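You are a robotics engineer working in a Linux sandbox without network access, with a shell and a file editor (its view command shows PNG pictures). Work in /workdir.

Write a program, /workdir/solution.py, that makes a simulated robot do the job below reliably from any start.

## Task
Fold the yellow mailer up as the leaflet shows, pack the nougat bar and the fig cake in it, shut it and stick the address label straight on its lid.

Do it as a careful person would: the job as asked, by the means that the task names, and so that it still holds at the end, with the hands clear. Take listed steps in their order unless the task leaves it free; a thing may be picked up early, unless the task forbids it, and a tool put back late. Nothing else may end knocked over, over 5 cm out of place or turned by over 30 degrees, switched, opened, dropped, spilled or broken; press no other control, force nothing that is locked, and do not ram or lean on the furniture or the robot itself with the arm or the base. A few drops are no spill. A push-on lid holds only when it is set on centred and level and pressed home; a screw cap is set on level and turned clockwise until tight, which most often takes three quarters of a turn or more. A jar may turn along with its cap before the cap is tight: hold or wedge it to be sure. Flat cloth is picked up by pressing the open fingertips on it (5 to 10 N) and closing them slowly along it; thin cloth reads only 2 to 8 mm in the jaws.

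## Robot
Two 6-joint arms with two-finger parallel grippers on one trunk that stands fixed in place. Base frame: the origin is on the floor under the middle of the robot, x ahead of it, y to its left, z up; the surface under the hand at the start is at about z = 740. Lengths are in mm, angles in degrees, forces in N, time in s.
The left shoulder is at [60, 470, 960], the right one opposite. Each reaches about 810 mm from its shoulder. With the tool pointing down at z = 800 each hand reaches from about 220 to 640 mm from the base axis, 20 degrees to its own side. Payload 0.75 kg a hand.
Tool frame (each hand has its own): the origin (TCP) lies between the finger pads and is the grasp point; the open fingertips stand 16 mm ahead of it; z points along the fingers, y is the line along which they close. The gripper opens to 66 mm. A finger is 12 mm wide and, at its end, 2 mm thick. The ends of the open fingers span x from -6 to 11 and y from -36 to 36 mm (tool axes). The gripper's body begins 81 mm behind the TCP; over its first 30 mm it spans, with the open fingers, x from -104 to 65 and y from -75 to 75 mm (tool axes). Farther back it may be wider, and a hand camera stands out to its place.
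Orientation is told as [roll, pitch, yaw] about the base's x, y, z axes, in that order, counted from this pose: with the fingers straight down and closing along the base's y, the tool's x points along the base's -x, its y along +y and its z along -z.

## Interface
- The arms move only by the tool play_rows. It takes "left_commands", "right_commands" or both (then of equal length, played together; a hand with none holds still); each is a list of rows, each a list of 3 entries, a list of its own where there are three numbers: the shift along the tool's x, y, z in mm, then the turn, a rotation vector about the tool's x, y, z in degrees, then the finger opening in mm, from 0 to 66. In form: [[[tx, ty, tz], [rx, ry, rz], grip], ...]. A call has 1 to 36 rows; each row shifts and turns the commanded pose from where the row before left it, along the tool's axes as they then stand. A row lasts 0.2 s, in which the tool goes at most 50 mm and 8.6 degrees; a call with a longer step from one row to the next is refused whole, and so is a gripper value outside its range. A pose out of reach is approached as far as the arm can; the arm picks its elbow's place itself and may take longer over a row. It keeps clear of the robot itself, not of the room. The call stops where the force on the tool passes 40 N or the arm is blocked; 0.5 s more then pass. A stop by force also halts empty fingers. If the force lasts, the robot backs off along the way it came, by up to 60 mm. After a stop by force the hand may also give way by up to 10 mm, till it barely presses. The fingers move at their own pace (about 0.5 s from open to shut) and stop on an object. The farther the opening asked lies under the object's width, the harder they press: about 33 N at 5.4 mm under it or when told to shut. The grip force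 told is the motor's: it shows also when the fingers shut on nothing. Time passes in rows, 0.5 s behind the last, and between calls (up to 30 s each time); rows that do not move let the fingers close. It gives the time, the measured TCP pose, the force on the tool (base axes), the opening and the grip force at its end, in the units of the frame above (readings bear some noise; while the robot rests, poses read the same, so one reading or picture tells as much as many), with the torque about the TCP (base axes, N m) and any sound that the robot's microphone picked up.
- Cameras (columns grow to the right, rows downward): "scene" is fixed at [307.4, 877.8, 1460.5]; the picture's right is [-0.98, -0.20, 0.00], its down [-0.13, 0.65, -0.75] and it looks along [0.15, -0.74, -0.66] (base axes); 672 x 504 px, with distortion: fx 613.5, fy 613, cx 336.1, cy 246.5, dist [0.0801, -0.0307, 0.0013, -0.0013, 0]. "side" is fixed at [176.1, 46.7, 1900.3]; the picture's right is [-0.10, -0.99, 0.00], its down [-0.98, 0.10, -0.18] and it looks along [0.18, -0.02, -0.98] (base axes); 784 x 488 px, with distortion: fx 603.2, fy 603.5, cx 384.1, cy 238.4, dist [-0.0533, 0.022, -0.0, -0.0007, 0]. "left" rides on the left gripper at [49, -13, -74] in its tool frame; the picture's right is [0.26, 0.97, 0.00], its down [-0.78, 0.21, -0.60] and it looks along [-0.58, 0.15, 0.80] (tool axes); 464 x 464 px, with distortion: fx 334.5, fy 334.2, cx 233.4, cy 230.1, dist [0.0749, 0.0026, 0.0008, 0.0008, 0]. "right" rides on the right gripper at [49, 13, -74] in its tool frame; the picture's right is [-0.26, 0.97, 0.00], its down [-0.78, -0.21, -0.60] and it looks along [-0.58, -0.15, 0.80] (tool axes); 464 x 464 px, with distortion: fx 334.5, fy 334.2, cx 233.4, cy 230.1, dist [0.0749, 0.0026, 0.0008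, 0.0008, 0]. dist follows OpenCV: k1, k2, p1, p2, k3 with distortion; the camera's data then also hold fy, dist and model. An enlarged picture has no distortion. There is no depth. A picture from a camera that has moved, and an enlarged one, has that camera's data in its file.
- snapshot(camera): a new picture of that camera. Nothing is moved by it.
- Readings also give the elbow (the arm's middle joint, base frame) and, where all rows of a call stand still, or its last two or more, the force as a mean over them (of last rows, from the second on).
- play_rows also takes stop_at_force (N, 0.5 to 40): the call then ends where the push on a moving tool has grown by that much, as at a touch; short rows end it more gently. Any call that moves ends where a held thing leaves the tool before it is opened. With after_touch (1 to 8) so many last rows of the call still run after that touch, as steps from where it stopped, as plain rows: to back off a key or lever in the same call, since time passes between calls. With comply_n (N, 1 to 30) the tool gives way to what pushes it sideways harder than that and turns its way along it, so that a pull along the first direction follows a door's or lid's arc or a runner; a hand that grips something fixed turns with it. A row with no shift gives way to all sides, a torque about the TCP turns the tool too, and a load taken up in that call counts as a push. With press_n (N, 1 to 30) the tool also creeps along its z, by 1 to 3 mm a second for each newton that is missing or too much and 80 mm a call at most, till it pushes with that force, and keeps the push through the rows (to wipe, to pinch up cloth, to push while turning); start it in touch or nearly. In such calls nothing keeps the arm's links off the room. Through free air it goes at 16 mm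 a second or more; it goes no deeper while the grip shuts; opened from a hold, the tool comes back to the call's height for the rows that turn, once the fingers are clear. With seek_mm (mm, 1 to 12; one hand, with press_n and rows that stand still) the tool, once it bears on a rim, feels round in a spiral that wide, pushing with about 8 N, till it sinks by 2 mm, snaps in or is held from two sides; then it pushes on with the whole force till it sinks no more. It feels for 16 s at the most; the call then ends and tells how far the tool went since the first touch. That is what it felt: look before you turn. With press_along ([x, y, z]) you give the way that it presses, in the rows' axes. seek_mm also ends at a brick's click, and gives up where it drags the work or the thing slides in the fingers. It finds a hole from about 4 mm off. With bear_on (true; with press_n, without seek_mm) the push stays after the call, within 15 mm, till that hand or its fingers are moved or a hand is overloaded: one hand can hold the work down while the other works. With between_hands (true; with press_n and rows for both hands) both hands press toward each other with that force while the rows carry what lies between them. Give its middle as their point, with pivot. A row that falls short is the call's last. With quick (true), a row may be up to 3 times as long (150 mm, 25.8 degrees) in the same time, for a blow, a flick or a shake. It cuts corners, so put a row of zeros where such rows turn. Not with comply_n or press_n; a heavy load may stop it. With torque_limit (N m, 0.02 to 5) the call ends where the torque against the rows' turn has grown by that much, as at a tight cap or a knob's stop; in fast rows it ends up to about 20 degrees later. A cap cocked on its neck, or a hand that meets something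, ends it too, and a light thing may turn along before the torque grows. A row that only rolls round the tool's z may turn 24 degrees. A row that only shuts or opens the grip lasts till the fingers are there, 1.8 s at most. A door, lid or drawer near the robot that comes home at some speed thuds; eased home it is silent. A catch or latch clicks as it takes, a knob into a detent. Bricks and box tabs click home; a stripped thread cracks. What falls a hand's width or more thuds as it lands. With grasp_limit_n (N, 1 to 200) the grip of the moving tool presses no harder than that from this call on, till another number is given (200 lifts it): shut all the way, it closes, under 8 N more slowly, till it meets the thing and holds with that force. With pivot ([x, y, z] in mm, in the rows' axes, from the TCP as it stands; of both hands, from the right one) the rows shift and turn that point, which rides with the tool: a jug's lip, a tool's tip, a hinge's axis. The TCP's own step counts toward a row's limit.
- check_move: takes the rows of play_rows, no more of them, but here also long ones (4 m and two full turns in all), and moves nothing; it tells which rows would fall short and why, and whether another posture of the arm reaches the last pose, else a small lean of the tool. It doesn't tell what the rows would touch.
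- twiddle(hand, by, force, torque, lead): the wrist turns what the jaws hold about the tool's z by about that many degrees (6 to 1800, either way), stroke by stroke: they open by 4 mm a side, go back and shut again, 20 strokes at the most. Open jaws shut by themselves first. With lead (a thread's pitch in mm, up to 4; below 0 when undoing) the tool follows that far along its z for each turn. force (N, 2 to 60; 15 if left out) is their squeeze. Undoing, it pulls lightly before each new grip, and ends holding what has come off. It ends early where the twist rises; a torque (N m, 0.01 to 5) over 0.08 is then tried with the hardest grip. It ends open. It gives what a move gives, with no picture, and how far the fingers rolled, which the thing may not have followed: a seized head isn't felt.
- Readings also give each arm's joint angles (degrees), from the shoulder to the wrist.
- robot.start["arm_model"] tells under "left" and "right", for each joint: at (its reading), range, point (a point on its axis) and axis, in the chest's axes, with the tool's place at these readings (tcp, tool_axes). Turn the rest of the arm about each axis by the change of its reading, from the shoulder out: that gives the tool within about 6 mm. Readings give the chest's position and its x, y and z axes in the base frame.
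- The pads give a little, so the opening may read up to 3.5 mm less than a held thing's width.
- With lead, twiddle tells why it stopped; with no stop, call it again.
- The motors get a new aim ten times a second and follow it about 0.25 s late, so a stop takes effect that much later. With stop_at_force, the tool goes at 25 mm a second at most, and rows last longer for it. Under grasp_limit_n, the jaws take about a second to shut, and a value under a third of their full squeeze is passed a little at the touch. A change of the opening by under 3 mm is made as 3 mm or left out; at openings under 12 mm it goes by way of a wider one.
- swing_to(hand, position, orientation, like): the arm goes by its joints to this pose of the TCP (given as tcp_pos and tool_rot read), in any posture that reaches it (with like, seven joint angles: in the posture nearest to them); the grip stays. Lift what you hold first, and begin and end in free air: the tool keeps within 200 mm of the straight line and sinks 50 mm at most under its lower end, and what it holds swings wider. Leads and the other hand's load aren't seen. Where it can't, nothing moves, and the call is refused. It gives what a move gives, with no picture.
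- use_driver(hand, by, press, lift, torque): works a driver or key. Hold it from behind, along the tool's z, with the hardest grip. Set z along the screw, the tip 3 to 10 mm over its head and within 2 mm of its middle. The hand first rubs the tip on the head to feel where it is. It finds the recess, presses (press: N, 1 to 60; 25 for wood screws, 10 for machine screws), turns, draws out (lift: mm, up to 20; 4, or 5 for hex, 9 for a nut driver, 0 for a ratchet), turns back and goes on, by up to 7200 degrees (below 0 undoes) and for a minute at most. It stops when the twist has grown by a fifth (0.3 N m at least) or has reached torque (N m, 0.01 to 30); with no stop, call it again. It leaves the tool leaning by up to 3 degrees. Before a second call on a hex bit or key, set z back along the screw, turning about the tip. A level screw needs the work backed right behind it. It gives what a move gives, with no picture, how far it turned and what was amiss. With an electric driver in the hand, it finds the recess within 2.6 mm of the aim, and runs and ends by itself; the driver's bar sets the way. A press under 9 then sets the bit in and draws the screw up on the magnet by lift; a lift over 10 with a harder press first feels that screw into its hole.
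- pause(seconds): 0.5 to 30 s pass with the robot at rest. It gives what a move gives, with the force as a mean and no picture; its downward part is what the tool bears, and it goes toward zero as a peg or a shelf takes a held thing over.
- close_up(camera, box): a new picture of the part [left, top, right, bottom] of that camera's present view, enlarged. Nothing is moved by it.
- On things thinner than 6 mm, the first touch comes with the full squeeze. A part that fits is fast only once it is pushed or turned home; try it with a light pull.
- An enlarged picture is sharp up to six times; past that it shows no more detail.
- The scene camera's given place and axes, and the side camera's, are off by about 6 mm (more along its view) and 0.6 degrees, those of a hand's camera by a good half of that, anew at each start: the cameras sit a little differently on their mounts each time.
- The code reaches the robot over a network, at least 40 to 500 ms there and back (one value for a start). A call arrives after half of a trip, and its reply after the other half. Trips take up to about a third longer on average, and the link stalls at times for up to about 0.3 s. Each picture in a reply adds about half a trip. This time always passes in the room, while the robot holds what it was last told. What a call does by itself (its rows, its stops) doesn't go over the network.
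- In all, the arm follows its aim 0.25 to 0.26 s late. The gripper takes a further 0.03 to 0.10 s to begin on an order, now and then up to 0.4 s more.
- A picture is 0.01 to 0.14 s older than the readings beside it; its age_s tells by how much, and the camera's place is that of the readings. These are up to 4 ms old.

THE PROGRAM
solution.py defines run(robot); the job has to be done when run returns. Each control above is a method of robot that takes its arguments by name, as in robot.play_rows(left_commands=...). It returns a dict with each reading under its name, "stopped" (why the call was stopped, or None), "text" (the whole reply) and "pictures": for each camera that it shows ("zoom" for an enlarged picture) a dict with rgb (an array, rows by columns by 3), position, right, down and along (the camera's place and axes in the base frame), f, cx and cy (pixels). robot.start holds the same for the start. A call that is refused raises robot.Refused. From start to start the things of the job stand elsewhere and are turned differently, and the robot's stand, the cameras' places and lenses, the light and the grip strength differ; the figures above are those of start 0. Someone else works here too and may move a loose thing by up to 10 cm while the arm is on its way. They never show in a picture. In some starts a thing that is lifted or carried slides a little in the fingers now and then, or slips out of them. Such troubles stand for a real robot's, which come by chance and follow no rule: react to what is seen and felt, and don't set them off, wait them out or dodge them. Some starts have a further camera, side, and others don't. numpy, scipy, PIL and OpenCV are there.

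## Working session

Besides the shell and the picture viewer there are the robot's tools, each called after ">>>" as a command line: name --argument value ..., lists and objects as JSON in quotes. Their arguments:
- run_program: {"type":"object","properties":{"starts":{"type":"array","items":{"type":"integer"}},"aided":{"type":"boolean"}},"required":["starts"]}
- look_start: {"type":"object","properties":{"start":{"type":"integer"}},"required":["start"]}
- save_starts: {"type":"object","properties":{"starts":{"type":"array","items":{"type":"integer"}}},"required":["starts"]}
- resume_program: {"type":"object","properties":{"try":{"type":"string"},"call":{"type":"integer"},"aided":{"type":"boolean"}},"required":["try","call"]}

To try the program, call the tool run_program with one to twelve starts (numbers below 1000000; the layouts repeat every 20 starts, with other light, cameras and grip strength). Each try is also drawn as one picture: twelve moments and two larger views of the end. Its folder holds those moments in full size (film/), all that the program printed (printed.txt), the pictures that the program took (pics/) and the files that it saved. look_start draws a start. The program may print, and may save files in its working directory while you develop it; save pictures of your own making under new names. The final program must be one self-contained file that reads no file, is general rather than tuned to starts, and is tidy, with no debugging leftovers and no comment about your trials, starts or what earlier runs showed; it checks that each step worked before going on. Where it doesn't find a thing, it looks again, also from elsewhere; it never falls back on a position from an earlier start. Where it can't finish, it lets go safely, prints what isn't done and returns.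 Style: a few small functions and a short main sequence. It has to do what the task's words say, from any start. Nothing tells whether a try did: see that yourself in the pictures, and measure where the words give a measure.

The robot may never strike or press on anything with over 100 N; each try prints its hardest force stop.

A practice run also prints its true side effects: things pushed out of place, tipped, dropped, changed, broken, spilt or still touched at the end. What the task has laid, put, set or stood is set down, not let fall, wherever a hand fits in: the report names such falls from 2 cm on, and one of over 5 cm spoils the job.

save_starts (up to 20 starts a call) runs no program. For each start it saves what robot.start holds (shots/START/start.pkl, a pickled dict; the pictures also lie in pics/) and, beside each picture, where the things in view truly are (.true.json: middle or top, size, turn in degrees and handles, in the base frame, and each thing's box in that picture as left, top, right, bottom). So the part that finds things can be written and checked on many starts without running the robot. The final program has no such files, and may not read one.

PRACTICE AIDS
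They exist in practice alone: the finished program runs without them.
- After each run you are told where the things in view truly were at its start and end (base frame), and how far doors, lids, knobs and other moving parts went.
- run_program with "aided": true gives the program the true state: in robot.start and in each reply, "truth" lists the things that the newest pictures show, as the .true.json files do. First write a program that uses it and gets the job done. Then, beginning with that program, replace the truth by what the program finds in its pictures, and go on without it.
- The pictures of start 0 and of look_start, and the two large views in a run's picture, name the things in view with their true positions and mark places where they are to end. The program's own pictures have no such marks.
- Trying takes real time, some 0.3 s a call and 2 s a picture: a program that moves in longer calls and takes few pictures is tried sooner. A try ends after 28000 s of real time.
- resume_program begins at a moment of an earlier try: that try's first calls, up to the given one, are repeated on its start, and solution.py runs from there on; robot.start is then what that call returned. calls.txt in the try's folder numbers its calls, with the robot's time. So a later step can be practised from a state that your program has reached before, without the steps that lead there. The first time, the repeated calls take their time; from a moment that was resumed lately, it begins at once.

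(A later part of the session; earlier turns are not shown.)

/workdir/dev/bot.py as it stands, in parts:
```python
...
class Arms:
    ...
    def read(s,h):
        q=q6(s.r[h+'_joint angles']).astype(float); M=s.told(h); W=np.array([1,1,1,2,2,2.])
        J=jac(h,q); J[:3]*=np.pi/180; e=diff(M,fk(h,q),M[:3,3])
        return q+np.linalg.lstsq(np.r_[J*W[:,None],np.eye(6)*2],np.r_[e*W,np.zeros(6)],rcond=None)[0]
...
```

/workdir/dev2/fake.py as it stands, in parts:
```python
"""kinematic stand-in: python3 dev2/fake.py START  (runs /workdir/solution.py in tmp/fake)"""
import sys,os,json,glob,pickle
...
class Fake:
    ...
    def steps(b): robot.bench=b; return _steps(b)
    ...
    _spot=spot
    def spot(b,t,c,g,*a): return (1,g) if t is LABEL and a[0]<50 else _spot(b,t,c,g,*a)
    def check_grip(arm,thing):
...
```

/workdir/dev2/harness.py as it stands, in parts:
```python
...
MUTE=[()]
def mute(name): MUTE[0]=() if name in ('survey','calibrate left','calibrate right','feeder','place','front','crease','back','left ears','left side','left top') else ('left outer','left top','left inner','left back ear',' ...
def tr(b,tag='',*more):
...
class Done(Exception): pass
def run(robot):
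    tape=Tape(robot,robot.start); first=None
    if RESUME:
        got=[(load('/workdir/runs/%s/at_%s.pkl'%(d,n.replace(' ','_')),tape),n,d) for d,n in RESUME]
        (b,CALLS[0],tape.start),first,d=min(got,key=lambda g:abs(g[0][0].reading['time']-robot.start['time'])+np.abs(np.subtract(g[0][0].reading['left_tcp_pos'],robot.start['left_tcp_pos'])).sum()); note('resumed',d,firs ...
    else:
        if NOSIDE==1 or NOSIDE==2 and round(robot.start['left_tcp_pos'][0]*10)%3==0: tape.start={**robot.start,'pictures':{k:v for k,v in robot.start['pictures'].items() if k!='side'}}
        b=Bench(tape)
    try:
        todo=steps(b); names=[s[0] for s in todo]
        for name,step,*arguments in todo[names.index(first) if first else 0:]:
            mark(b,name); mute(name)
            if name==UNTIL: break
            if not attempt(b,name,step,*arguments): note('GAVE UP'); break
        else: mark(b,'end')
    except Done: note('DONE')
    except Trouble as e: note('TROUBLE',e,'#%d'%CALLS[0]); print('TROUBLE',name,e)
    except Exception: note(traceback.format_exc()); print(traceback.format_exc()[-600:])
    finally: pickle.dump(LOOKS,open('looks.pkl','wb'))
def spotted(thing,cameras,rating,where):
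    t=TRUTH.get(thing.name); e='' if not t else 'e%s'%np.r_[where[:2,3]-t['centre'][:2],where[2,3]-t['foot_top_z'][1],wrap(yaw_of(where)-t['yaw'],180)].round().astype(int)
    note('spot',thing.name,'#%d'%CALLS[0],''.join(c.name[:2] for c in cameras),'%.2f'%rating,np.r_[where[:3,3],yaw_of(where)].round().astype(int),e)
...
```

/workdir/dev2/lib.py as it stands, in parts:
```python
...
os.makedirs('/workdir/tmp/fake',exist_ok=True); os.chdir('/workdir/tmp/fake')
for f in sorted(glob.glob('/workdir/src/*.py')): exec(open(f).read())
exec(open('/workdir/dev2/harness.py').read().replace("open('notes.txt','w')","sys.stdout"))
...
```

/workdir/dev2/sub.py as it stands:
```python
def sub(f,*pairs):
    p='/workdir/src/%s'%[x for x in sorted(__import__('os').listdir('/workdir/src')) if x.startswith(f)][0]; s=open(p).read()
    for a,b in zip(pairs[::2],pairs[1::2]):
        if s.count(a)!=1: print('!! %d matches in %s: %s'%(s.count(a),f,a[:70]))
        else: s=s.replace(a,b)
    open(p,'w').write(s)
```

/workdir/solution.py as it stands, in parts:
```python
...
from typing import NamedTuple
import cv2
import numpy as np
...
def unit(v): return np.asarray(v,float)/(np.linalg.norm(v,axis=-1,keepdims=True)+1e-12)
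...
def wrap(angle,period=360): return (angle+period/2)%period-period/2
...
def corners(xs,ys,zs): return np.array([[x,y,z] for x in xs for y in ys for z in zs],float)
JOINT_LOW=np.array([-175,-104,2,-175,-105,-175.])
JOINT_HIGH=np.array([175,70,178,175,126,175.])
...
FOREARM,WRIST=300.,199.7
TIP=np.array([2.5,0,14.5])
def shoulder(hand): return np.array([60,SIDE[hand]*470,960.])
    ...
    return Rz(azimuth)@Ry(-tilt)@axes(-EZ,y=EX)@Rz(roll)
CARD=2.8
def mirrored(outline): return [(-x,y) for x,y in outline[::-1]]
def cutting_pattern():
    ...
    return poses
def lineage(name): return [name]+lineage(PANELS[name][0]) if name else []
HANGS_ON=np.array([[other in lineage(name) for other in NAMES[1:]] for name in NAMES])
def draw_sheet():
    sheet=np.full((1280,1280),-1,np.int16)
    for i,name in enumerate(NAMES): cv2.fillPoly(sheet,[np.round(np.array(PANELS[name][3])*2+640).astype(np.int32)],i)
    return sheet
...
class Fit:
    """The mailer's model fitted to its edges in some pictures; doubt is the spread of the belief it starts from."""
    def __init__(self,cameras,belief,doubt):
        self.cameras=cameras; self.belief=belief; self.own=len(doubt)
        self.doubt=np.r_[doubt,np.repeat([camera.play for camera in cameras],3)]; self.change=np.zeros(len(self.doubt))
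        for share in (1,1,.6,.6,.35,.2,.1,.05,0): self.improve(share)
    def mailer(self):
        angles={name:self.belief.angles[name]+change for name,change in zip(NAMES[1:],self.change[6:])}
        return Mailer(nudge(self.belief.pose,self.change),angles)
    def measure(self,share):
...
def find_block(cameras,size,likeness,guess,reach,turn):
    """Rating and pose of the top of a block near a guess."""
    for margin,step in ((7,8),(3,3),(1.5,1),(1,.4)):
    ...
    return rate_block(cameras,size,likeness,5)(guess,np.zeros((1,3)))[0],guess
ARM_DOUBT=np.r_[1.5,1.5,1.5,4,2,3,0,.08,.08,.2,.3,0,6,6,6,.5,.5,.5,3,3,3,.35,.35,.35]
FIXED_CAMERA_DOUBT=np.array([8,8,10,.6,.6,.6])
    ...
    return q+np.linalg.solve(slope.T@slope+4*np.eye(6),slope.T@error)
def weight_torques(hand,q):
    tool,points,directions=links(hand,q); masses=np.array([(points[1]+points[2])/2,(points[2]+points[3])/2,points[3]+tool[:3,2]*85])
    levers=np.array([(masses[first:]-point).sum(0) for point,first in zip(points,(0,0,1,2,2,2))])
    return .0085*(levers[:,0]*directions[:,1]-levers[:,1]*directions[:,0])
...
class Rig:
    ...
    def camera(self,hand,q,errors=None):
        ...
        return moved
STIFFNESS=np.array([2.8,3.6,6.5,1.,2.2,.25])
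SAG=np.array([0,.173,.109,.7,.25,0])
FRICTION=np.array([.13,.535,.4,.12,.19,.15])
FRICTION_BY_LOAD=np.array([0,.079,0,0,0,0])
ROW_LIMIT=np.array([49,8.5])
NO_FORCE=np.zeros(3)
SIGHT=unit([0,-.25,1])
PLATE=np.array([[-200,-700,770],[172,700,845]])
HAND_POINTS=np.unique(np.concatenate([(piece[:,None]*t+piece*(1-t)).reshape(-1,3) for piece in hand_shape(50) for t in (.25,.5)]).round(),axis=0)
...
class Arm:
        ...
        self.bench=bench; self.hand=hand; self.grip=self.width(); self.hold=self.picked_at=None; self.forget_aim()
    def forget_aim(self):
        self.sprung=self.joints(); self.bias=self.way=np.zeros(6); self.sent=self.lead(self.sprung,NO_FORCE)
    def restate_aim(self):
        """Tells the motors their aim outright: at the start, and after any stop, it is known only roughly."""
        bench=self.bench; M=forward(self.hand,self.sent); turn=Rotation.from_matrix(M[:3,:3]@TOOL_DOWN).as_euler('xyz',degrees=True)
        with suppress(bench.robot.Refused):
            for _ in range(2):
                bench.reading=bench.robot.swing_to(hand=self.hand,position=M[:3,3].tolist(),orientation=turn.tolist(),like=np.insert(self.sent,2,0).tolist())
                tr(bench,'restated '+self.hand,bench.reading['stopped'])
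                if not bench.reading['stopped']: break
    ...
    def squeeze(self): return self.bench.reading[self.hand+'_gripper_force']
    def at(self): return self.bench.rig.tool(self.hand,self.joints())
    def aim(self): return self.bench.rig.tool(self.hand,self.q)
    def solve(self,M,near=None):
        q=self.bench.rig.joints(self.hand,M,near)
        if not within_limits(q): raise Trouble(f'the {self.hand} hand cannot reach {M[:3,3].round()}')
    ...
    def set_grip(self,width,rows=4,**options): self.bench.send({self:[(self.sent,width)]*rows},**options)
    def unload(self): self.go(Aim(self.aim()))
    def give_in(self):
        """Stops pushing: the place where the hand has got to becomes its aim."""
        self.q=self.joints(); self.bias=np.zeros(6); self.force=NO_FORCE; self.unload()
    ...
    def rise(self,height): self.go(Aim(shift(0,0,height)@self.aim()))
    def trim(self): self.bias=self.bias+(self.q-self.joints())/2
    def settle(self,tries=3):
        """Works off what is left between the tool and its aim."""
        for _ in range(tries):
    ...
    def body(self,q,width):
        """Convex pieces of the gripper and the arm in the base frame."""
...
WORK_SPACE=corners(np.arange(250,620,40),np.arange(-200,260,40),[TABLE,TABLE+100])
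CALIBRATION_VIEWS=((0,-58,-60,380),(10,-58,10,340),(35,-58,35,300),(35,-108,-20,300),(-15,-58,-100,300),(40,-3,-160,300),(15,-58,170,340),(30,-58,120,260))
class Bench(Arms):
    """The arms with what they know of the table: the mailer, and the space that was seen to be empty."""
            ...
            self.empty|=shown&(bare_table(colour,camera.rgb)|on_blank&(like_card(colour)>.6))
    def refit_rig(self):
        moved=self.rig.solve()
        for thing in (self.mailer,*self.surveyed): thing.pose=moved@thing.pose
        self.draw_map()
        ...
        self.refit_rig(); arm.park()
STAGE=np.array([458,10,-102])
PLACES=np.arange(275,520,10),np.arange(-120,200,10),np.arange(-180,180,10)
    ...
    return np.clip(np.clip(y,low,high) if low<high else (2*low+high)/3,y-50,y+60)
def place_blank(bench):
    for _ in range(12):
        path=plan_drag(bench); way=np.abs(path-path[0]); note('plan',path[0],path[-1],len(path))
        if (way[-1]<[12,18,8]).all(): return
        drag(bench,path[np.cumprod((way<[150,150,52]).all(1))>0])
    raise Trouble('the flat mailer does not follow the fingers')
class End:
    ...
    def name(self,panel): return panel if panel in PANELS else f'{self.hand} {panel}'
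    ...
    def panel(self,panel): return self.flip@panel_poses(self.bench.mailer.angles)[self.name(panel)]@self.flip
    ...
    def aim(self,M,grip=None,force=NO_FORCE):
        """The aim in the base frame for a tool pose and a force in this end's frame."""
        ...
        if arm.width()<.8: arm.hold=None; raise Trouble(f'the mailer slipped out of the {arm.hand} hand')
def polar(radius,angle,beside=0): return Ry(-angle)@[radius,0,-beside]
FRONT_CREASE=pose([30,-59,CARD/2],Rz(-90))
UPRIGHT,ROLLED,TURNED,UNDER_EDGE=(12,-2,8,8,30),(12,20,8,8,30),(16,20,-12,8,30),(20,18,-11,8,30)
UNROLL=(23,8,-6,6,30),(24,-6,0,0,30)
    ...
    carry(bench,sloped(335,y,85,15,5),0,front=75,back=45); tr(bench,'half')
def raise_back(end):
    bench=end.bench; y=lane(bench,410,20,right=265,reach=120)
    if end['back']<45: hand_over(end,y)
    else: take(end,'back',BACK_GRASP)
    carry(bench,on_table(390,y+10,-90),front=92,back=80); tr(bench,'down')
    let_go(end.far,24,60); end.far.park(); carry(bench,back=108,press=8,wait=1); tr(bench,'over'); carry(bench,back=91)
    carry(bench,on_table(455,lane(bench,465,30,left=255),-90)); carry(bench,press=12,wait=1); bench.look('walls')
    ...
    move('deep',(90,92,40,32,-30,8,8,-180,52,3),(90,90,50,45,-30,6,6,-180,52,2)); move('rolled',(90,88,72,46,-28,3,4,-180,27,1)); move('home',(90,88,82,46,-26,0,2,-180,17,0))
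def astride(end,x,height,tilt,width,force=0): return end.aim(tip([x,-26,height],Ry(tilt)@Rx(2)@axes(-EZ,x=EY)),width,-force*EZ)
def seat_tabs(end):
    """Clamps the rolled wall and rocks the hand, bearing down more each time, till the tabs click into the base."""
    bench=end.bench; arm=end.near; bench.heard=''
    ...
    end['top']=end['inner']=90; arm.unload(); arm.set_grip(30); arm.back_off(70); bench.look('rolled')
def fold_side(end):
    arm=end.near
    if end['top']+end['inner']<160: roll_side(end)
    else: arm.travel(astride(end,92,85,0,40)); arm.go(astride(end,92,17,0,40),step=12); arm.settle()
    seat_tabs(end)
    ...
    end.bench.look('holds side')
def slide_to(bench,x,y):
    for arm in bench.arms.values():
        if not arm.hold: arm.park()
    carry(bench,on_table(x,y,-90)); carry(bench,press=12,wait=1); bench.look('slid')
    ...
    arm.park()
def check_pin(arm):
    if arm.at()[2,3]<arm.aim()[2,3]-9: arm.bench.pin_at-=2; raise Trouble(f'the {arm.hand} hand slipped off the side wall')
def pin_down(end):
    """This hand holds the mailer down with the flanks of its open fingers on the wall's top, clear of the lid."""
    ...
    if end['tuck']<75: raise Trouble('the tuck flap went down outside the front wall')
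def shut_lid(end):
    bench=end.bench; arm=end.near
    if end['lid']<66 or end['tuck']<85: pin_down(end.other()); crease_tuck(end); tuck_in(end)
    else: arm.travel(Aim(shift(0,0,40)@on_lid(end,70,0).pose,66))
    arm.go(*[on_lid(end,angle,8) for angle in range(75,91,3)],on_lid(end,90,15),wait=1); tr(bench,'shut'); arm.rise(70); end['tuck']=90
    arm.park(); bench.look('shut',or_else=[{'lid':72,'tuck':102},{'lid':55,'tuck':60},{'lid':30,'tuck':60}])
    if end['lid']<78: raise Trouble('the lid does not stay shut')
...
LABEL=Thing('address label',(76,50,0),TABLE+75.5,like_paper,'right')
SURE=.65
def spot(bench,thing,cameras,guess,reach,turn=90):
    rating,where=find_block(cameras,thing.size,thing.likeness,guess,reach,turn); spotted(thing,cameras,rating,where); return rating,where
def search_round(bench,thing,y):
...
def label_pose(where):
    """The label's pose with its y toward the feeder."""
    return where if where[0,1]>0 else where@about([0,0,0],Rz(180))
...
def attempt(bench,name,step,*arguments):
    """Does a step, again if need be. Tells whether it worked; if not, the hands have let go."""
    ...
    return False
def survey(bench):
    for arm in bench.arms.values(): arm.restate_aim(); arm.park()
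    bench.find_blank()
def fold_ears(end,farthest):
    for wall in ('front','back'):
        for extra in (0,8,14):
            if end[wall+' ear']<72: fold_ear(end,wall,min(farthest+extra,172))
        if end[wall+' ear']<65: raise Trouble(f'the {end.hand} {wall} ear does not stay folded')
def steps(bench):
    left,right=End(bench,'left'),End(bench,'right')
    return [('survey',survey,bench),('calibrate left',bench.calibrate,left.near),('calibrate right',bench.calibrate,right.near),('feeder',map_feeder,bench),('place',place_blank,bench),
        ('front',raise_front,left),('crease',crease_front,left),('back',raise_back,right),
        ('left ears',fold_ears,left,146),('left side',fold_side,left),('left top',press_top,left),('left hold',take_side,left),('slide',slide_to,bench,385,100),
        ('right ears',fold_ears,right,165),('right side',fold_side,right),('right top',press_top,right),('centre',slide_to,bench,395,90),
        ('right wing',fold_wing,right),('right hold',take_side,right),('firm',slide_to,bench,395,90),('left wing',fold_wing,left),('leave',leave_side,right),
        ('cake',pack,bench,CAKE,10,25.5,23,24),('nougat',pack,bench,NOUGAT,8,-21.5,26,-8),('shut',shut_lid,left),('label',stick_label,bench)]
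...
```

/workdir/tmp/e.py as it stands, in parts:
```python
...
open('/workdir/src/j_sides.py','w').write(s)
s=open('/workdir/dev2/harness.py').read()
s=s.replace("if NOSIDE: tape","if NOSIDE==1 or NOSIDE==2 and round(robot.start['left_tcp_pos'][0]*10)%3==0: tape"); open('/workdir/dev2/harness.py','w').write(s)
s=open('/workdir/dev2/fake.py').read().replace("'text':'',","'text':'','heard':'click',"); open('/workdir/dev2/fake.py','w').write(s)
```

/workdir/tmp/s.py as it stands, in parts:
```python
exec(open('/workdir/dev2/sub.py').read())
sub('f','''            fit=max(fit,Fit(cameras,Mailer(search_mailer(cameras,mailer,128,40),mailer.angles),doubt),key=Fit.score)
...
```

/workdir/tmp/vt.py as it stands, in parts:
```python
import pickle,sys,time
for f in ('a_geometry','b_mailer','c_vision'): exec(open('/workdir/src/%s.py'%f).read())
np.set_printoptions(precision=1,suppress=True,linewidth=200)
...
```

```bash
cd /workdir && python3 - <<'E'
exec(open('/workdir/dev2/sub.py').read())
sub('b',"CARD=2.8\n","CARD=2.8  #: thickness of the card\n",
 "def lineage(name): return","def lineage(name):\n    \"\"\"A panel and all that it hangs on.\"\"\"\n    return",
 "def draw_sheet():\n","def draw_sheet():\n    \"\"\"A picture of the flat blank, two pixels to the mm, that holds the number of each panel.\"\"\"\n")
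sub('d',"JOINT_LOW=","#: The six joints that turn, from the shoulder out; the third of the seven readings stays at 0.\nJOINT_LOW=",
 "TIP=np.array([2.5,0,14.5])","TIP=np.array([2.5,0,14.5])  #: middle between the fingertips, in the tool's frame",
 "ARM_DOUBT=","#: Spread of an arm's errors: six joint offsets, six sags, then the shift and turn of its foot and of its camera.\nARM_DOUBT=",
 "def weight_torques(hand,q):\n","def weight_torques(hand,q):\n    \"\"\"Torque of the arm's own weight about each joint, in N m.\"\"\"\n")
sub('e',"STIFFNESS=np.array([2.8,3.6,6.5,1.,2.2,.25])","STIFFNESS=np.array([2.8,3.6,6.5,1.,2.2,.25])  #: N m a degree",
 "SAG=np.array([0,.173,.109,.7,.25,0])","SAG=np.array([0,.173,.109,.7,.25,0])  #: degrees for each N m of weight",
 "FRICTION=np.array([.13,.535,.4,.12,.19,.15])","FRICTION=np.array([.13,.535,.4,.12,.19,.15])  #: degrees by which a joint trails its motor",
 "FRICTION_BY_LOAD=np.array([0,.079,0,0,0,0])","FRICTION_BY_LOAD=np.array([0,.079,0,0,0,0])  #: further degrees for each N m of weight",
 "ROW_LIMIT=np.array([49,8.5])","ROW_LIMIT=np.array([49,8.5])  #: longest shift and turn of a row",
 "SIGHT=unit([0,-.25,1])","SIGHT=unit([0,-.25,1])  #: a hand camera's line of sight past the fingers",
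 "PLATE=np.array([[-200,-700,770],[172,700,845]])","PLATE=np.array([[-200,-700,770],[172,700,845]])  #: corners of the plate that the arms stand on",
 "Tells the motors their aim outright: at the start, and after any stop, it is known only roughly.","Tells the motors their aim outright, which after a stop is known only roughly.",
 "    def forget_aim(self):\n","    def forget_aim(self):\n        \"\"\"Takes the joints' readings for their aim.\"\"\"\n",
 "    def at(self): return","    def at(self):\n        \"\"\"Where the tool is.\"\"\"\n        return",
 "    def aim(self): return","    def aim(self):\n        \"\"\"Where the tool is meant to be.\"\"\"\n        return",
 "    def unload(self): self.go","    def unload(self):\n        \"\"\"Takes back the force that the tool exerts.\"\"\"\n        self.go",
 "    def trim(self): self.bias","    def trim(self):\n        \"\"\"Leads the motors further by half of what the joints still lack.\"\"\"\n        self.bias")
sub('f',"CELL=10\n","#: The map of the space over the table.\nCELL=10\n",
 "CALIBRATION_VIEWS=","#: For the left hand: its tilt, azimuth and roll, and its camera's distance from the blank.\nCALIBRATION_VIEWS=",
 "    def refit_rig(self):\n","    def refit_rig(self):\n        \"\"\"Fits the arms' errors anew, and moves all that was seen along with them.\"\"\"\n")
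sub('g',"STAGE=np.array([458,10,-102])","STAGE=np.array([458,10,-102])  #: x, y and turn of the blank at which both hands best get at its front wall",
 "def place_blank(bench):\n","def place_blank(bench):\n    \"\"\"Drags the flat blank, leg by leg, to where its front wall can be raised.\"\"\"\n")
sub('i',"UPRIGHT,ROLLED,","#: Postures of the hand that raises the front wall: tilt, skew, yaw, the fingertip's corner that bears, and the opening.\nUPRIGHT,ROLLED,",
 "def polar(radius,angle,beside=0): return","def polar(radius,angle,beside=0):\n    \"\"\"A vector in the front crease's frame, along a wall at an angle and beside it.\"\"\"\n    return",
 "def raise_back(end):\n","def raise_back(end):\n    \"\"\"Takes the back wall over from the other hand's hold, and bends it far enough to stay up.\"\"\"\n")
sub('j',"def astride(end,x,height,tilt,width,force=0): return","def astride(end,x,height,tilt,width,force=0):\n    \"\"\"The aim with a finger on each side of the side wall.\"\"\"\n    return",
 "def fold_side(end):\n","def fold_side(end):\n    \"\"\"Rolls a side wall, unless it is rolled already, and locks it.\"\"\"\n",
 "def slide_to(bench,x,y):\n","def slide_to(bench,x,y):\n    \"\"\"Slides the held mailer to a place, with its front to the robot, and bears down on it there.\"\"\"\n")
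sub('k',"def shut_lid(end):\n","def shut_lid(end):\n    \"\"\"Creases the tuck flap, leads it in and presses the lid home.\"\"\"\n",
 "def check_pin(arm):\n","def check_pin(arm):\n    \"\"\"Makes sure that a hand still bears on the side wall; if not, it will aim farther in the next time.\"\"\"\n")
sub('l',"SURE=.65","SURE=.65  #: rating from which a thing counts as found",
 "def spot(bench,thing,cameras,guess,reach,turn=90):\n    rating,where=find_block(cameras,thing.size,thing.likeness,guess,reach,turn); spotted(thing,cameras,rating,where); return rating,where",
 "def spot(thing,cameras,guess,reach,turn=90): return find_block(cameras,thing.size,thing.likeness,guess,reach,turn)")
import re
for f in ('l_goods','m_label'):
    p='/workdir/src/%s.py'%f; s=open(p).read(); open(p,'w').write(s.replace('spot(bench,','spot('))
sub('z',"def survey(bench):\n","def survey(bench):\n    \"\"\"Gets the arms out of the cameras' way and finds the flat blank.\"\"\"\n",
 "def fold_ears(end,farthest):\n","def fold_ears(end,farthest):\n    \"\"\"Folds both ears of an end, farther each time till they stay.\"\"\"\n")
s=open('/workdir/dev2/harness.py').read()
s+='''_plain_spot=spot
def spot(thing,cameras,*a):
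    rating,where=_plain_spot(thing,cameras,*a); spotted(thing,cameras,rating,where); return rating,where
'''
open('/workdir/dev2/harness.py','w').write(s)
s=open('/workdir/dev2/fake.py').read()
s=s.replace("def spot(b,t,c,g,*a): return (1,g) if t is LABEL and a[0]<50 else _spot(b,t,c,g,*a)","def spot(t,c,g,*a): return (1,g) if t is LABEL and a[0]<50 else _spot(t,c,g,*a)")
open('/workdir/dev2/fake.py','w').write(s)
E
cat > final.py <<'E'
"""Builds the finished program from src/: python3 final.py [OUT]"""
import ast,glob,io,re,sys,textwrap,tokenize,functools
WIDTH=120
TITLES=dict(a='Geometry',b="The mailer's model",c='Vision',d='Kinematics and calibration',e='Moving the arms',f='The bench',g='Placing the flat blank',
    h='Holding the mailer',i='Front and back wall',j='Ears and side walls',k='Wings, tuck and lid',l='The foods',m='The label',y='Recovery',z='The job')
STEP_NAMES={'survey':'find the mailer','calibrate left':'calibrate the left arm','calibrate right':'calibrate the right arm','feeder':'find the label',
 'place':'place the blank','front':'raise the front wall','crease':'crease the front wall','back':'raise the back wall','left ears':'fold the left ears',
 'left side':'roll the left wall','left top':'press the left wall home','left hold':'take the left wall','slide':'make room on the right','right ears':'fold the right ears',
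 'right side':'roll the right wall','right top':'press the right wall home','centre':'straighten the mailer','right wing':'fold the right wing','right hold':'take the right wall',
 'firm':'straighten the mailer','left wing':'fold the left wing','leave':'let go of the mailer','cake':'pack the fig cake','nougat':'pack the nougat bar','shut':'shut the lid','label':'stick the label on'}
RUN='''
def run(robot):
    bench=Bench(robot); job=steps(bench)
    for done,step in enumerate(job):
        if not attempt(bench,*step):
            print('Not done:',', '.join(name for name,*_ in job[done:])); return
    print('The mailer is packed, shut and labelled.')
'''
class Strip(ast.NodeTransformer):
    def visit_Expr(s,n):
        if isinstance(n.value,ast.Call) and getattr(n.value.func,'id','') in ('note','tr','checked'): return None
        return s.generic_visit(n)
    def visit_Call(s,n):
        s.generic_visit(n)
        if (getattr(n.func,'attr','')=='look' or getattr(n.func,'id','')=='move') and n.args and not isinstance(n.args[0],ast.Starred): n.args=n.args[1:]
        return n
    def visit_FunctionDef(s,n):
        s.generic_visit(n); names=[a.arg for a in n.args.args]
        if 'tag' in names:
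            i=names.index('tag'); k=i-(len(names)-len(n.args.defaults)); del n.args.args[i]
            if k>=0: del n.args.defaults[k]
        if n.name=='steps':
            for t in n.body[-1].value.elts: t.elts[0].value=STEP_NAMES[t.elts[0].value]
        return n
    def visit_Assign(s,n):
        s.generic_visit(n)
        if isinstance(n.value,ast.Lambda) and isinstance(n.targets[0],ast.Name):
            return ast.copy_location(ast.FunctionDef(n.targets[0].id,n.value.args,[ast.copy_location(ast.Return(n.value.body),n)],[],type_params=[]),n)
        return n
def pieces(text):
    """Tokens with the space before them; an f-string is one token."""
    out=[]; end=0; depth=0
    for t in tokenize.generate_tokens(io.StringIO(text).readline):
        if t.type==tokenize.FSTRING_START:
            depth+=1
            if depth==1: first=t.start[1]
        elif t.type==tokenize.FSTRING_END:
            depth-=1
            if depth==0: out.append((text[end:first],text[first:t.end[1]])); end=t.end[1]
        elif depth==0 and t.string.strip(): out.append((text[end:t.start[1]],t.string)); end=t.end[1]
    return out
BEFORE={'for':0,'if':4,'else':4,'or':5,'and':6,'|':9,'&':9,'+':10,'-':10,'@':16,'*':14,'/':14,'>':12,'<':12}
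def layout(text,indent,extra=0):
    T=pieces(text); header=text.endswith(':')
    @functools.cache
    def best(i,col,stack,line_indent):
        """Least cost and text for the tokens from i on."""
        if i==len(T): return 0,''
        space,t=T[i]; options=[]; prev=T[i-1][1] if i else ''
        def put(lead,at,stack,line_indent,cost):
            end=at+len(t)
            if end>WIDTH: return
            if t in '([{' and len(t)==1: stack+=((end,line_indent),)
            elif t in ')]}' and len(t)==1: stack=stack[:-1]
            c,s=best(i+1,end,stack,line_indent); options.append((cost+c,lead+t+s))
        put(space,col+len(space),stack,line_indent,0)
        if stack and t not in (')',']','}',','):
            depth=len(stack); at,outer=stack[-1]
            if prev in ('(','[','{') and depth==1:
                at=outer+(8 if header else 4); put('\n'+' '*at,at,stack[:-1]+((at,outer),),at,42)
            else:
                kind=(0 if space else None) if prev==',' else BEFORE.get(t) if space and i+1<len(T) and T[i+1][0] else None
                if kind is not None: put('\n'+' '*at,at,stack,at,20+kind+14*(depth-1)+max(at-60,0)*.6+max(70-col,0)*.06)
        return min(options,default=(1e9,''))
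    cost,s=best(0,indent,(),indent); return cost+extra,' '*indent+s
def bare(n):
    s=ast.unparse(n); return s[1:-1] if isinstance(n,ast.Tuple) and len(n.elts)>1 or isinstance(n,ast.NamedExpr) else s
def line(head,value,tail,indent):
    s=head+(bare(value) if value else '')+tail
    if indent+len(s)<=WIDTH: return ' '*indent+s
    if isinstance(value,(ast.List,ast.Dict)) and len(s)>200 or head.startswith('CALIBRATION_VIEWS'):
        items=[ast.unparse(k)+': '+ast.unparse(v) for k,v in zip(value.keys,value.values)] if isinstance(value,ast.Dict) else [ast.unparse(e) for e in value.elts]
        a,b=ast.unparse(value)[0],ast.unparse(value)[-1]
        return '\n'.join([' '*indent+head+a]+[layout(x+',',indent+4)[1] for x in items]+[' '*indent+b+tail])
    options=[layout(s,indent)]+([layout(head+'('+bare(value)+')'+tail,indent,3)] if value else [])
    cost,s2=min(options); assert cost<1e8,s
    return s2
def doc(text,indent):
    first,*rest=[' '.join(p.split()) for p in text.strip().split('\n\n')]; pad=' '*indent
    if not rest and indent+len(first)+6<=WIDTH: return [f'{pad}"""{first}"""']
    out=textwrap.wrap('"""'+first,WIDTH,initial_indent=pad,subsequent_indent=pad)
    for p in rest: out+=['']+textwrap.wrap(p,WIDTH,initial_indent=pad,subsequent_indent=pad)
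    return out+[pad+'"""']
def block(body,indent,source,keyword='if'):
    out=[]; last=None
    for n in body:
        is_def=isinstance(n,(ast.FunctionDef,ast.ClassDef)); after_def=isinstance(last,(ast.FunctionDef,ast.ClassDef))
        if last is not None and (is_def or after_def): out+=['']*(1 if indent else 2)
        elif last is not None and not indent and isinstance(last,(ast.Import,ast.ImportFrom,ast.Expr)) and (not isinstance(n,(ast.Import,ast.ImportFrom)) or isinstance(last,ast.Expr) or ast.unparse(n)=='import cv2'): out+=['']
        if not indent and source[n.lineno-2].startswith('#: '): out+=['']*(last is not None and not after_def)+['# '+source[n.lineno-2][3:]]
        inner=lambda b:block(b,indent+4,source)
        if isinstance(n,ast.Expr) and isinstance(n.value,ast.Constant): out+=doc(n.value.value,indent)
        elif isinstance(n,ast.FunctionDef): out+=[line(f'def {n.name}({ast.unparse(n.args)}):',None,'',indent)]+inner(n.body)
        elif isinstance(n,ast.ClassDef): out+=[' '*indent+f'class {n.name}'+('(%s)'%ast.unparse(n.bases[0]) if n.bases else '')+':']+inner(n.body)
        elif isinstance(n,(ast.If,ast.While,ast.For)):
            head={ast.If:keyword+' ',ast.While:'while '}.get(type(n)) or f'for {bare(n.target)} in '
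            out+=[line(head,n.iter if isinstance(n,ast.For) else n.test,':',indent) if not (isinstance(n,ast.For) and isinstance(n.iter,ast.Tuple)) else line(head+ast.unparse(n.iter),None,':',indent)]+inner(n.body)
            if isinstance(n,ast.If) and len(n.orelse)==1 and isinstance(n.orelse[0],ast.If): out+=block(n.orelse,indent,source,'elif')
            elif n.orelse: out+=[' '*indent+'else:']+inner(n.orelse)
        elif isinstance(n,ast.With): out+=[line('with '+ast.unparse(n.items[0])+':',None,'',indent)]+inner(n.body)
        elif isinstance(n,ast.Try):
            out+=[' '*indent+'try:']+inner(n.body)
            for h in n.handlers: out+=[' '*indent+f'except {ast.unparse(h.type)} as {h.name}:']+inner(h.body)
        elif isinstance(n,ast.Return): out+=[line('return ' if n.value else 'return',n.value,'',indent)]
        elif isinstance(n,ast.Assign): out+=[line(''.join(bare(t)+' = ' for t in n.targets),n.value,'',indent)]
        elif isinstance(n,ast.AugAssign): out+=[line(ast.unparse(n)[:-len(ast.unparse(n.value))],n.value,'',indent)]
        else: out+=[line(ast.unparse(n),None,'',indent)]
        if not indent and '  #: ' in source[n.lineno-1]: out[-1]+='  # '+source[n.lineno-1].split('  #: ')[1]
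        last=n
    return out
parts=[]; trees=[]
for f in sorted(glob.glob('/workdir/src/*.py')):
    key=f.split('/')[-1][0]; s=open(f).read()+(RUN if key=='z' else ''); tree=Strip().visit(ast.parse(s)); trees+=tree.body; body=tree.body
    if key=='a': k=[getattr(n,'name','') for n in body].index('unit'); parts.append('\n'.join(block(body[:k],0,s.split('\n')))); body=body[k:]
    parts.append('# '+(' '+TITLES[key]+' ').center(WIDTH-2,'-')+'\n\n'+'\n'.join(block(body,0,s.split('\n'))))
text='\n\n\n'.join(parts)+'\n'
def plain(body):
    m=ast.parse(ast.unparse(ast.fix_missing_locations(ast.Module(body,[]))))
    for n in ast.walk(m):
        if isinstance(n,ast.Expr) and isinstance(n.value,ast.Constant): n.value.value=''
    return ast.dump(m)
assert plain(ast.parse(text).body)==plain(trees)
open(sys.argv[1] if sys.argv[1:] else '/workdir/solution.py','w').write(text); print(text.count('\n'),'lines',len(text),'chars; longest',max(map(len,text.split('\n'))))
E
cat > tmp/lint.py <<'E'
import ast,sys,builtins,symtable,collections
s=open(sys.argv[1]).read(); t=ast.parse(s)
top={x for x in symtable.symtable(s,'f','exec').get_identifiers()}; tb=symtable.symtable(s,'f','exec')
defined={x.get_name() for x in tb.get_symbols() if x.is_assigned() or x.is_imported() or x.is_namespace()}
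loads=collections.Counter(n.id for n in ast.walk(t) if isinstance(n,ast.Name) and isinstance(n.ctx,ast.Load))
attrs=collections.Counter(n.attr for n in ast.walk(t) if isinstance(n,ast.Attribute) and isinstance(n.ctx,ast.Load))
def walk(b):
    for x in b.get_symbols():
        if x.is_global() and x.is_referenced() and x.get_name() not in defined and not hasattr(builtins,x.get_name()): print('UNDEFINED',x.get_name(),b.get_name())
    for c in b.get_children(): walk(c)
walk(tb)
print('unused globals',[x for x in defined if not loads[x]])
for f in ast.walk(t):
    if isinstance(f,ast.FunctionDef):
        L={n.id for n in ast.walk(f) if isinstance(n,ast.Name) and isinstance(n.ctx,ast.Load)}
        S={n.id for n in ast.walk(f) if isinstance(n,ast.Name) and isinstance(n.ctx,ast.Store)}|{a.arg for a in f.args.args}
        if S-L-{'_','self'}: print('unused in',f.name,S-L-{'_','self'})
        if f.end_lineno-f.lineno>38: print('long',f.name,f.end_lineno-f.lineno)
    if isinstance(f,ast.ClassDef): print('unused methods',f.name,[m.name for m in f.body if isinstance(m,ast.FunctionDef) and not attrs[m.name] and m.name[0]!='_']) if any(isinstance(m,ast.FunctionDef) and not attrs[m.name] and m.name[0]!='_' for m in f.body) else 0
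print('unused attrs',{n.attr for n in ast.walk(t) if isinstance(n,ast.Attribute) and isinstance(n.ctx,ast.Store) and not attrs[n.attr]})
E
python3 final.py tmp/final.py && python3 tmp/lint.py tmp/final.py
```

```text
!! 0 matches in d: JOINT_LOW=
!! 0 matches in d: TIP=np.array([2.5,0,14.5])
2521 lines 106311 chars; longest 120
unused globals ['run']
long lift_edge 43
long roll_side 79
long fold_wing 39
long tuck_in 43
long stick_label 51
unused attrs set()
```

```bash
cd /workdir; python3 - <<'E'
exec(open('/workdir/dev2/sub.py').read())
sub('a',"JOINT_LOW=","#: The six joints that turn, from the shoulder out; the third of the seven readings stays at 0.\nJOINT_LOW=",
 "TIP=np.array([2.5,0,14.5])","TIP=np.array([2.5,0,14.5])  #: middle between the fingertips, in the tool's frame")
E
python3 final.py tmp/final.py; sed -n '1,40p' tmp/final.py; sed -n '/^def roll_side/,/^def astride/p' tmp/final.py; sed -n '/^def attempt/,$p' tmp/final.py
```

```text
2522 lines 106460 chars; longest 120
"""Folds the yellow mailer, packs the nougat bar and the fig cake, shuts it and sticks the label on.

Lengths are in mm, angles in degrees, forces in N. Poses are 4 x 4 matrices in the base frame. The mailer's frame lies
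under the middle of its base: x along its length, y toward the lid, z up.
"""

from contextlib import suppress
from typing import NamedTuple

import cv2
import numpy as np
from scipy import ndimage
from scipy.spatial.transform import Rotation

TABLE = 740.0
HANDS = 'left', 'right'
SIDE = {'left': 1, 'right': -1}
EX, EY, EZ = np.eye(3)


class Trouble(Exception):
    """A step did not work."""


# ------------------------------------------------------ Geometry ------------------------------------------------------

def unit(v):
    return np.asarray(v, float) / (np.linalg.norm(v, axis=-1, keepdims=True) + 1e-12)


def rot(vector):
    return Rotation.from_rotvec(np.array(vector, float), degrees=True).as_matrix()


def rotvec(R):
    return Rotation.from_matrix(R).as_rotvec(degrees=True)


def cos_sin(angle):
    return np.cos(np.radians(angle)), np.sin(np.radians(angle))
def roll_side(end):
    """Raises the outer wall and rolls the inner one over the ears, with one finger holding the front wall upright.

    A key gives the three creases' angles; where the finger is on the inner wall; the hand's leans, turn and opening;
    and its push.
    """
    bench = end.bench
    arm = end.near
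    slip = 0
    front_is_loose = end.far.hold.panel == 'back'
    sprung = end['top'], end['inner']

    def aims(key):
        end['outer'], top, inner, radius, y, outward, forward, yaw, width, force = key
        end['top'], end['inner'] = np.maximum((top, inner), sprung)
        flap = end.panel('inner')
        R = Ry(outward) @ Rx(forward) @ Rz(-yaw) @ axes(-EZ, x=-EY)
        force = max(force, 6 * (end['top'] > top + 15))
        return {arm: end.aim(tip(apply(flap, [164 + radius, y + slip, -1.5]), R, -width / 2),
                             width, force * flap[:3, 2])}

    def spanning(top, inner, radius, y, reach, height, force):
        """The key at which the second finger is so far in front of the first, and at this height."""
        top_now, inner_now = np.maximum((top, inner), sprung)
        drop = 61.6 + 6.8 * cos_sin(top_now)[0] + radius * cos_sin(top_now + inner_now)[0] - height
        return (90, top, inner, radius, y, 4, np.degrees(np.arctan2(drop, reach)),
                -92, min(np.hypot(drop, reach), 66), force)

    def move(*more, wait=1):
        keys.extend(more)
        bench.follow(aims, between(keys, [5, 6, 6, 4, 6, 6, 6, 7, 6, 4]), wait=wait)
        del keys[:-1]

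    if end['outer'] < 25:
        keys = under_side(end)
    else:
        keys = [(end['outer'] - 15, *sprung, 20, -6, 48, 0, 0, 0, 0)]
        start = aims(keys[0])[arm]
        arm.travel(Aim(shift(0, 0, 30) @ start.pose @ shift(0, 0, -40), 0))
        arm.go(start, step=15)
    move((60, 8, 6, 17, -6, 48, 0, 0, 0, 0))
    bench.look(or_else=[end.named(outer=0, top=0, inner=0)])
    if end['outer'] < 40:
        raise Trouble('the side flaps slipped off the finger')
    if front_is_loose:
        lean_back_wall(bench, 85)
        bench.look()
    move((78, 16, 8, 19, -40, 30, 8, -30, 0, 0), (90, 31, 10, 19, -44, 6, 8, -92, 0, 3))
    for ear in ('front ear', 'back ear'):
        bench.mailer.bend(end.name(ear), 90, 2)
    bench.look()
    move(spanning(32, 10, 18, -44, 66, 68, 3), wait=3)
    move(spanning(33 if front_is_loose else 42, 10, 18, -43, 53, 41, 3))
    end['front'] = 88
    move(spanning(40 if front_is_loose else 54, 11, 17, -34, 29.3, 47, 3))
    if front_is_loose:
        bench.look(or_else=[{'front': 55}])
        lean_back_wall(bench, 86.5)
        if end['front'] < 67:
            raise Trouble('the finger missed the front wall')
        slip = np.interp(end['front'], [72, 80, 83, 87, 92], [4, 1.5, 0, 0, -4.5])
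    for _ in range(3):
        move(spanning(60, 12, 17, -34, 29, 46, 4), spanning(88, 12, 16, -34, 28.8, 41.3, 7))
        if not front_is_loose:
            break
        end['front'] = 87
        bench.look()
        if 82.5 < end['front'] < 90.3:
            break
        slip += np.clip(87 - end['front'], -3.5, 3.5)
        move(spanning(50, 12, 17, -34, 29, 46, 1))
    move(spanning(98, 18, 18, -34, 29.2, 40, 10))
    slip = 0
    move(spanning(98, 20, 20, -34, 54, 37, 8), (90, 98, 22, 20, -32, 4, 12, -140, 56, 8),
         (90, 98, 24, 20, -30, 10, 10, -180, 45, 7))
    bench.look()
    lean_back_wall(bench, 86)
    move((90, 92, 40, 32, -30, 8, 8, -180, 52, 3), (90, 90, 50, 45, -30, 6, 6, -180, 52, 2))
    move((90, 88, 72, 46, -28, 3, 4, -180, 27, 1))
    move((90, 88, 82, 46, -26, 0, 2, -180, 17, 0))


def astride(end, x, height, tilt, width, force=0):
def attempt(bench, name, step, *arguments):
    """Does a step, again if need be. Tells whether it worked; if not, the hands have let go."""
    holds = [arm.hold for arm in bench.arms.values() if arm.hold]
    before = bench.mailer and Mailer(bench.mailer.pose, bench.mailer.angles)
    for tried in range(6):
        try:
            bench.tries = tried
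            if tried:
                start_over(bench, before, holds)
            step(*arguments)
            return True
        except (Trouble, bench.robot.Refused) as trouble:
            print(f'{name}: {trouble}')
    with suppress(Trouble, bench.robot.Refused):
        set_down(bench, before)
    for arm in bench.arms.values():
        with suppress(Trouble, bench.robot.Refused):
            withdraw(arm)
    return False


# ------------------------------------------------------ The job -------------------------------------------------------

def survey(bench):
    """Gets the arms out of the cameras' way and finds the flat blank."""
    for arm in bench.arms.values():
        arm.swing_to_rest()
    bench.find_blank()


def fold_ears(end, farthest):
    """Folds both ears of an end, farther each time till they stay."""
    for wall in ('front', 'back'):
        for extra in (0, 8, 14):
            if end[wall + ' ear'] < 72:
                fold_ear(end, wall, min(farthest + extra, 172))
        if end[wall + ' ear'] < 65:
            raise Trouble(f'the {end.hand} {wall} ear does not stay folded')


def steps(bench):
    left, right = End(bench, 'left'), End(bench, 'right')
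    return [
        ('find the mailer', survey, bench),
        ('calibrate the left arm', bench.calibrate, left.near),
        ('calibrate the right arm', bench.calibrate, right.near),
        ('find the label', map_feeder, bench),
        ('place the blank', place_blank, bench),
        ('raise the front wall', raise_front, left),
        ('crease the front wall', crease_front, left),
        ('raise the back wall', raise_back, right),
        ('fold the left ears', fold_ears, left, 146),
        ('roll the left wall', fold_side, left),
        ('press the left wall home', press_top, left),
        ('take the left wall', take_side, left),
        ('make room on the right', slide_to, bench, 385, 100),
        ('fold the right ears', fold_ears, right, 165),
        ('roll the right wall', fold_side, right),
        ('press the right wall home', press_top, right),
        ('straighten the mailer', slide_to, bench, 395, 90),
        ('fold the right wing', fold_wing, right),
        ('take the right wall', take_side, right),
        ('straighten the mailer', slide_to, bench, 395, 90),
        ('fold the left wing', fold_wing, left),
        ('let go of the mailer', leave_side, right),
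        ('pack the fig cake', pack, bench, CAKE, 10, 25.5, 23, 24),
        ('pack the nougat bar', pack, bench, NOUGAT, 8, -21.5, 26, -8),
        ('shut the lid', shut_lid, left),
        ('stick the label on', stick_label, bench),
    ]


def run(robot):
    bench = Bench(robot)
    job = steps(bench)
    for done, step in enumerate(job):
        if not attempt(bench, *step):
            print('Not done:', ', '.join((name for name, *_ in job[done:])))
            return
    print('The mailer is packed, shut and labelled.')
```

```bash
cd /workdir && ls && cat mk.sh && cat fakes.sh && wc -l src/*
```

```text
__pycache__
build.sh
dev
dev2
exp
exp2
fakes.sh
final.py
last.sh
mk.sh
n.sh
notes.txt
pics
replay.sh
runs
shots
solution.py
src
src_078
src_080
src_081
src_087
start0
tmp
#!/bin/bash
# usage: [UNTIL=step] [NOSIDE=1] [EXP=file] mk.sh [RUN STEP [RUN STEP ...]]
cd /workdir; cat src/*.py dev2/harness.py $EXP > solution.py; echo "RESUME=[]" >> solution.py
while [ -n "$1" ]; do d=$(basename $(ls -d runs/$1* | head -1)); echo "RESUME+=[('$d','$2')]" >> solution.py; echo $d $(grep "^== $2 #" runs/$d/notes.txt | cut -c1-40); shift; shift; done
echo "UNTIL='$UNTIL'; NOSIDE=${NOSIDE:-0}" >> solution.py
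python3 -m py_compile solution.py
#!/bin/bash
export OMP_NUM_THREADS=1 OPENBLAS_NUM_THREADS=1; cd /workdir
printf "%s\n" "$@" | xargs -P2 -I{} python3 dev2/fake.py {} > tmp/fakes.txt 2>&1; cat tmp/fakes.txt | cut -c1-330
  105 src/a_geometry.py
   65 src/b_mailer.py
  154 src/c_vision.py
   67 src/d_rig.py
  181 src/e_arms.py
  136 src/f_bench.py
   72 src/g_place.py
   48 src/h_hold.py
   85 src/i_walls.py
  108 src/j_sides.py
   64 src/k_lid.py
   99 src/l_goods.py
   38 src/m_label.py
   48 src/y_recover.py
   18 src/z_main.py
 1288 total
```

```bash
cd /workdir && NOSIDE=2 ./mk.sh && timeout 560 ./fakes.sh 10 3 2>&1 | tail -30
```

```text
drawn fig cake
3 END end front mailer-leaflet 7#64; crease mailer-leaflet 12#83; crease left-table -5#85; right side right-plate 12#233; label right-feeder 3#431
right ears: the right front ear does not stay folded
right ears: the right front ear does not stay folded
10 END end front mailer-leaflet 6#65; crease mailer-leaflet 10#84; left ears left-nougat bar 7#123; left side left-nougat bar 3#132; left hold right-feeder 5#191; label right-feeder 4#501
```

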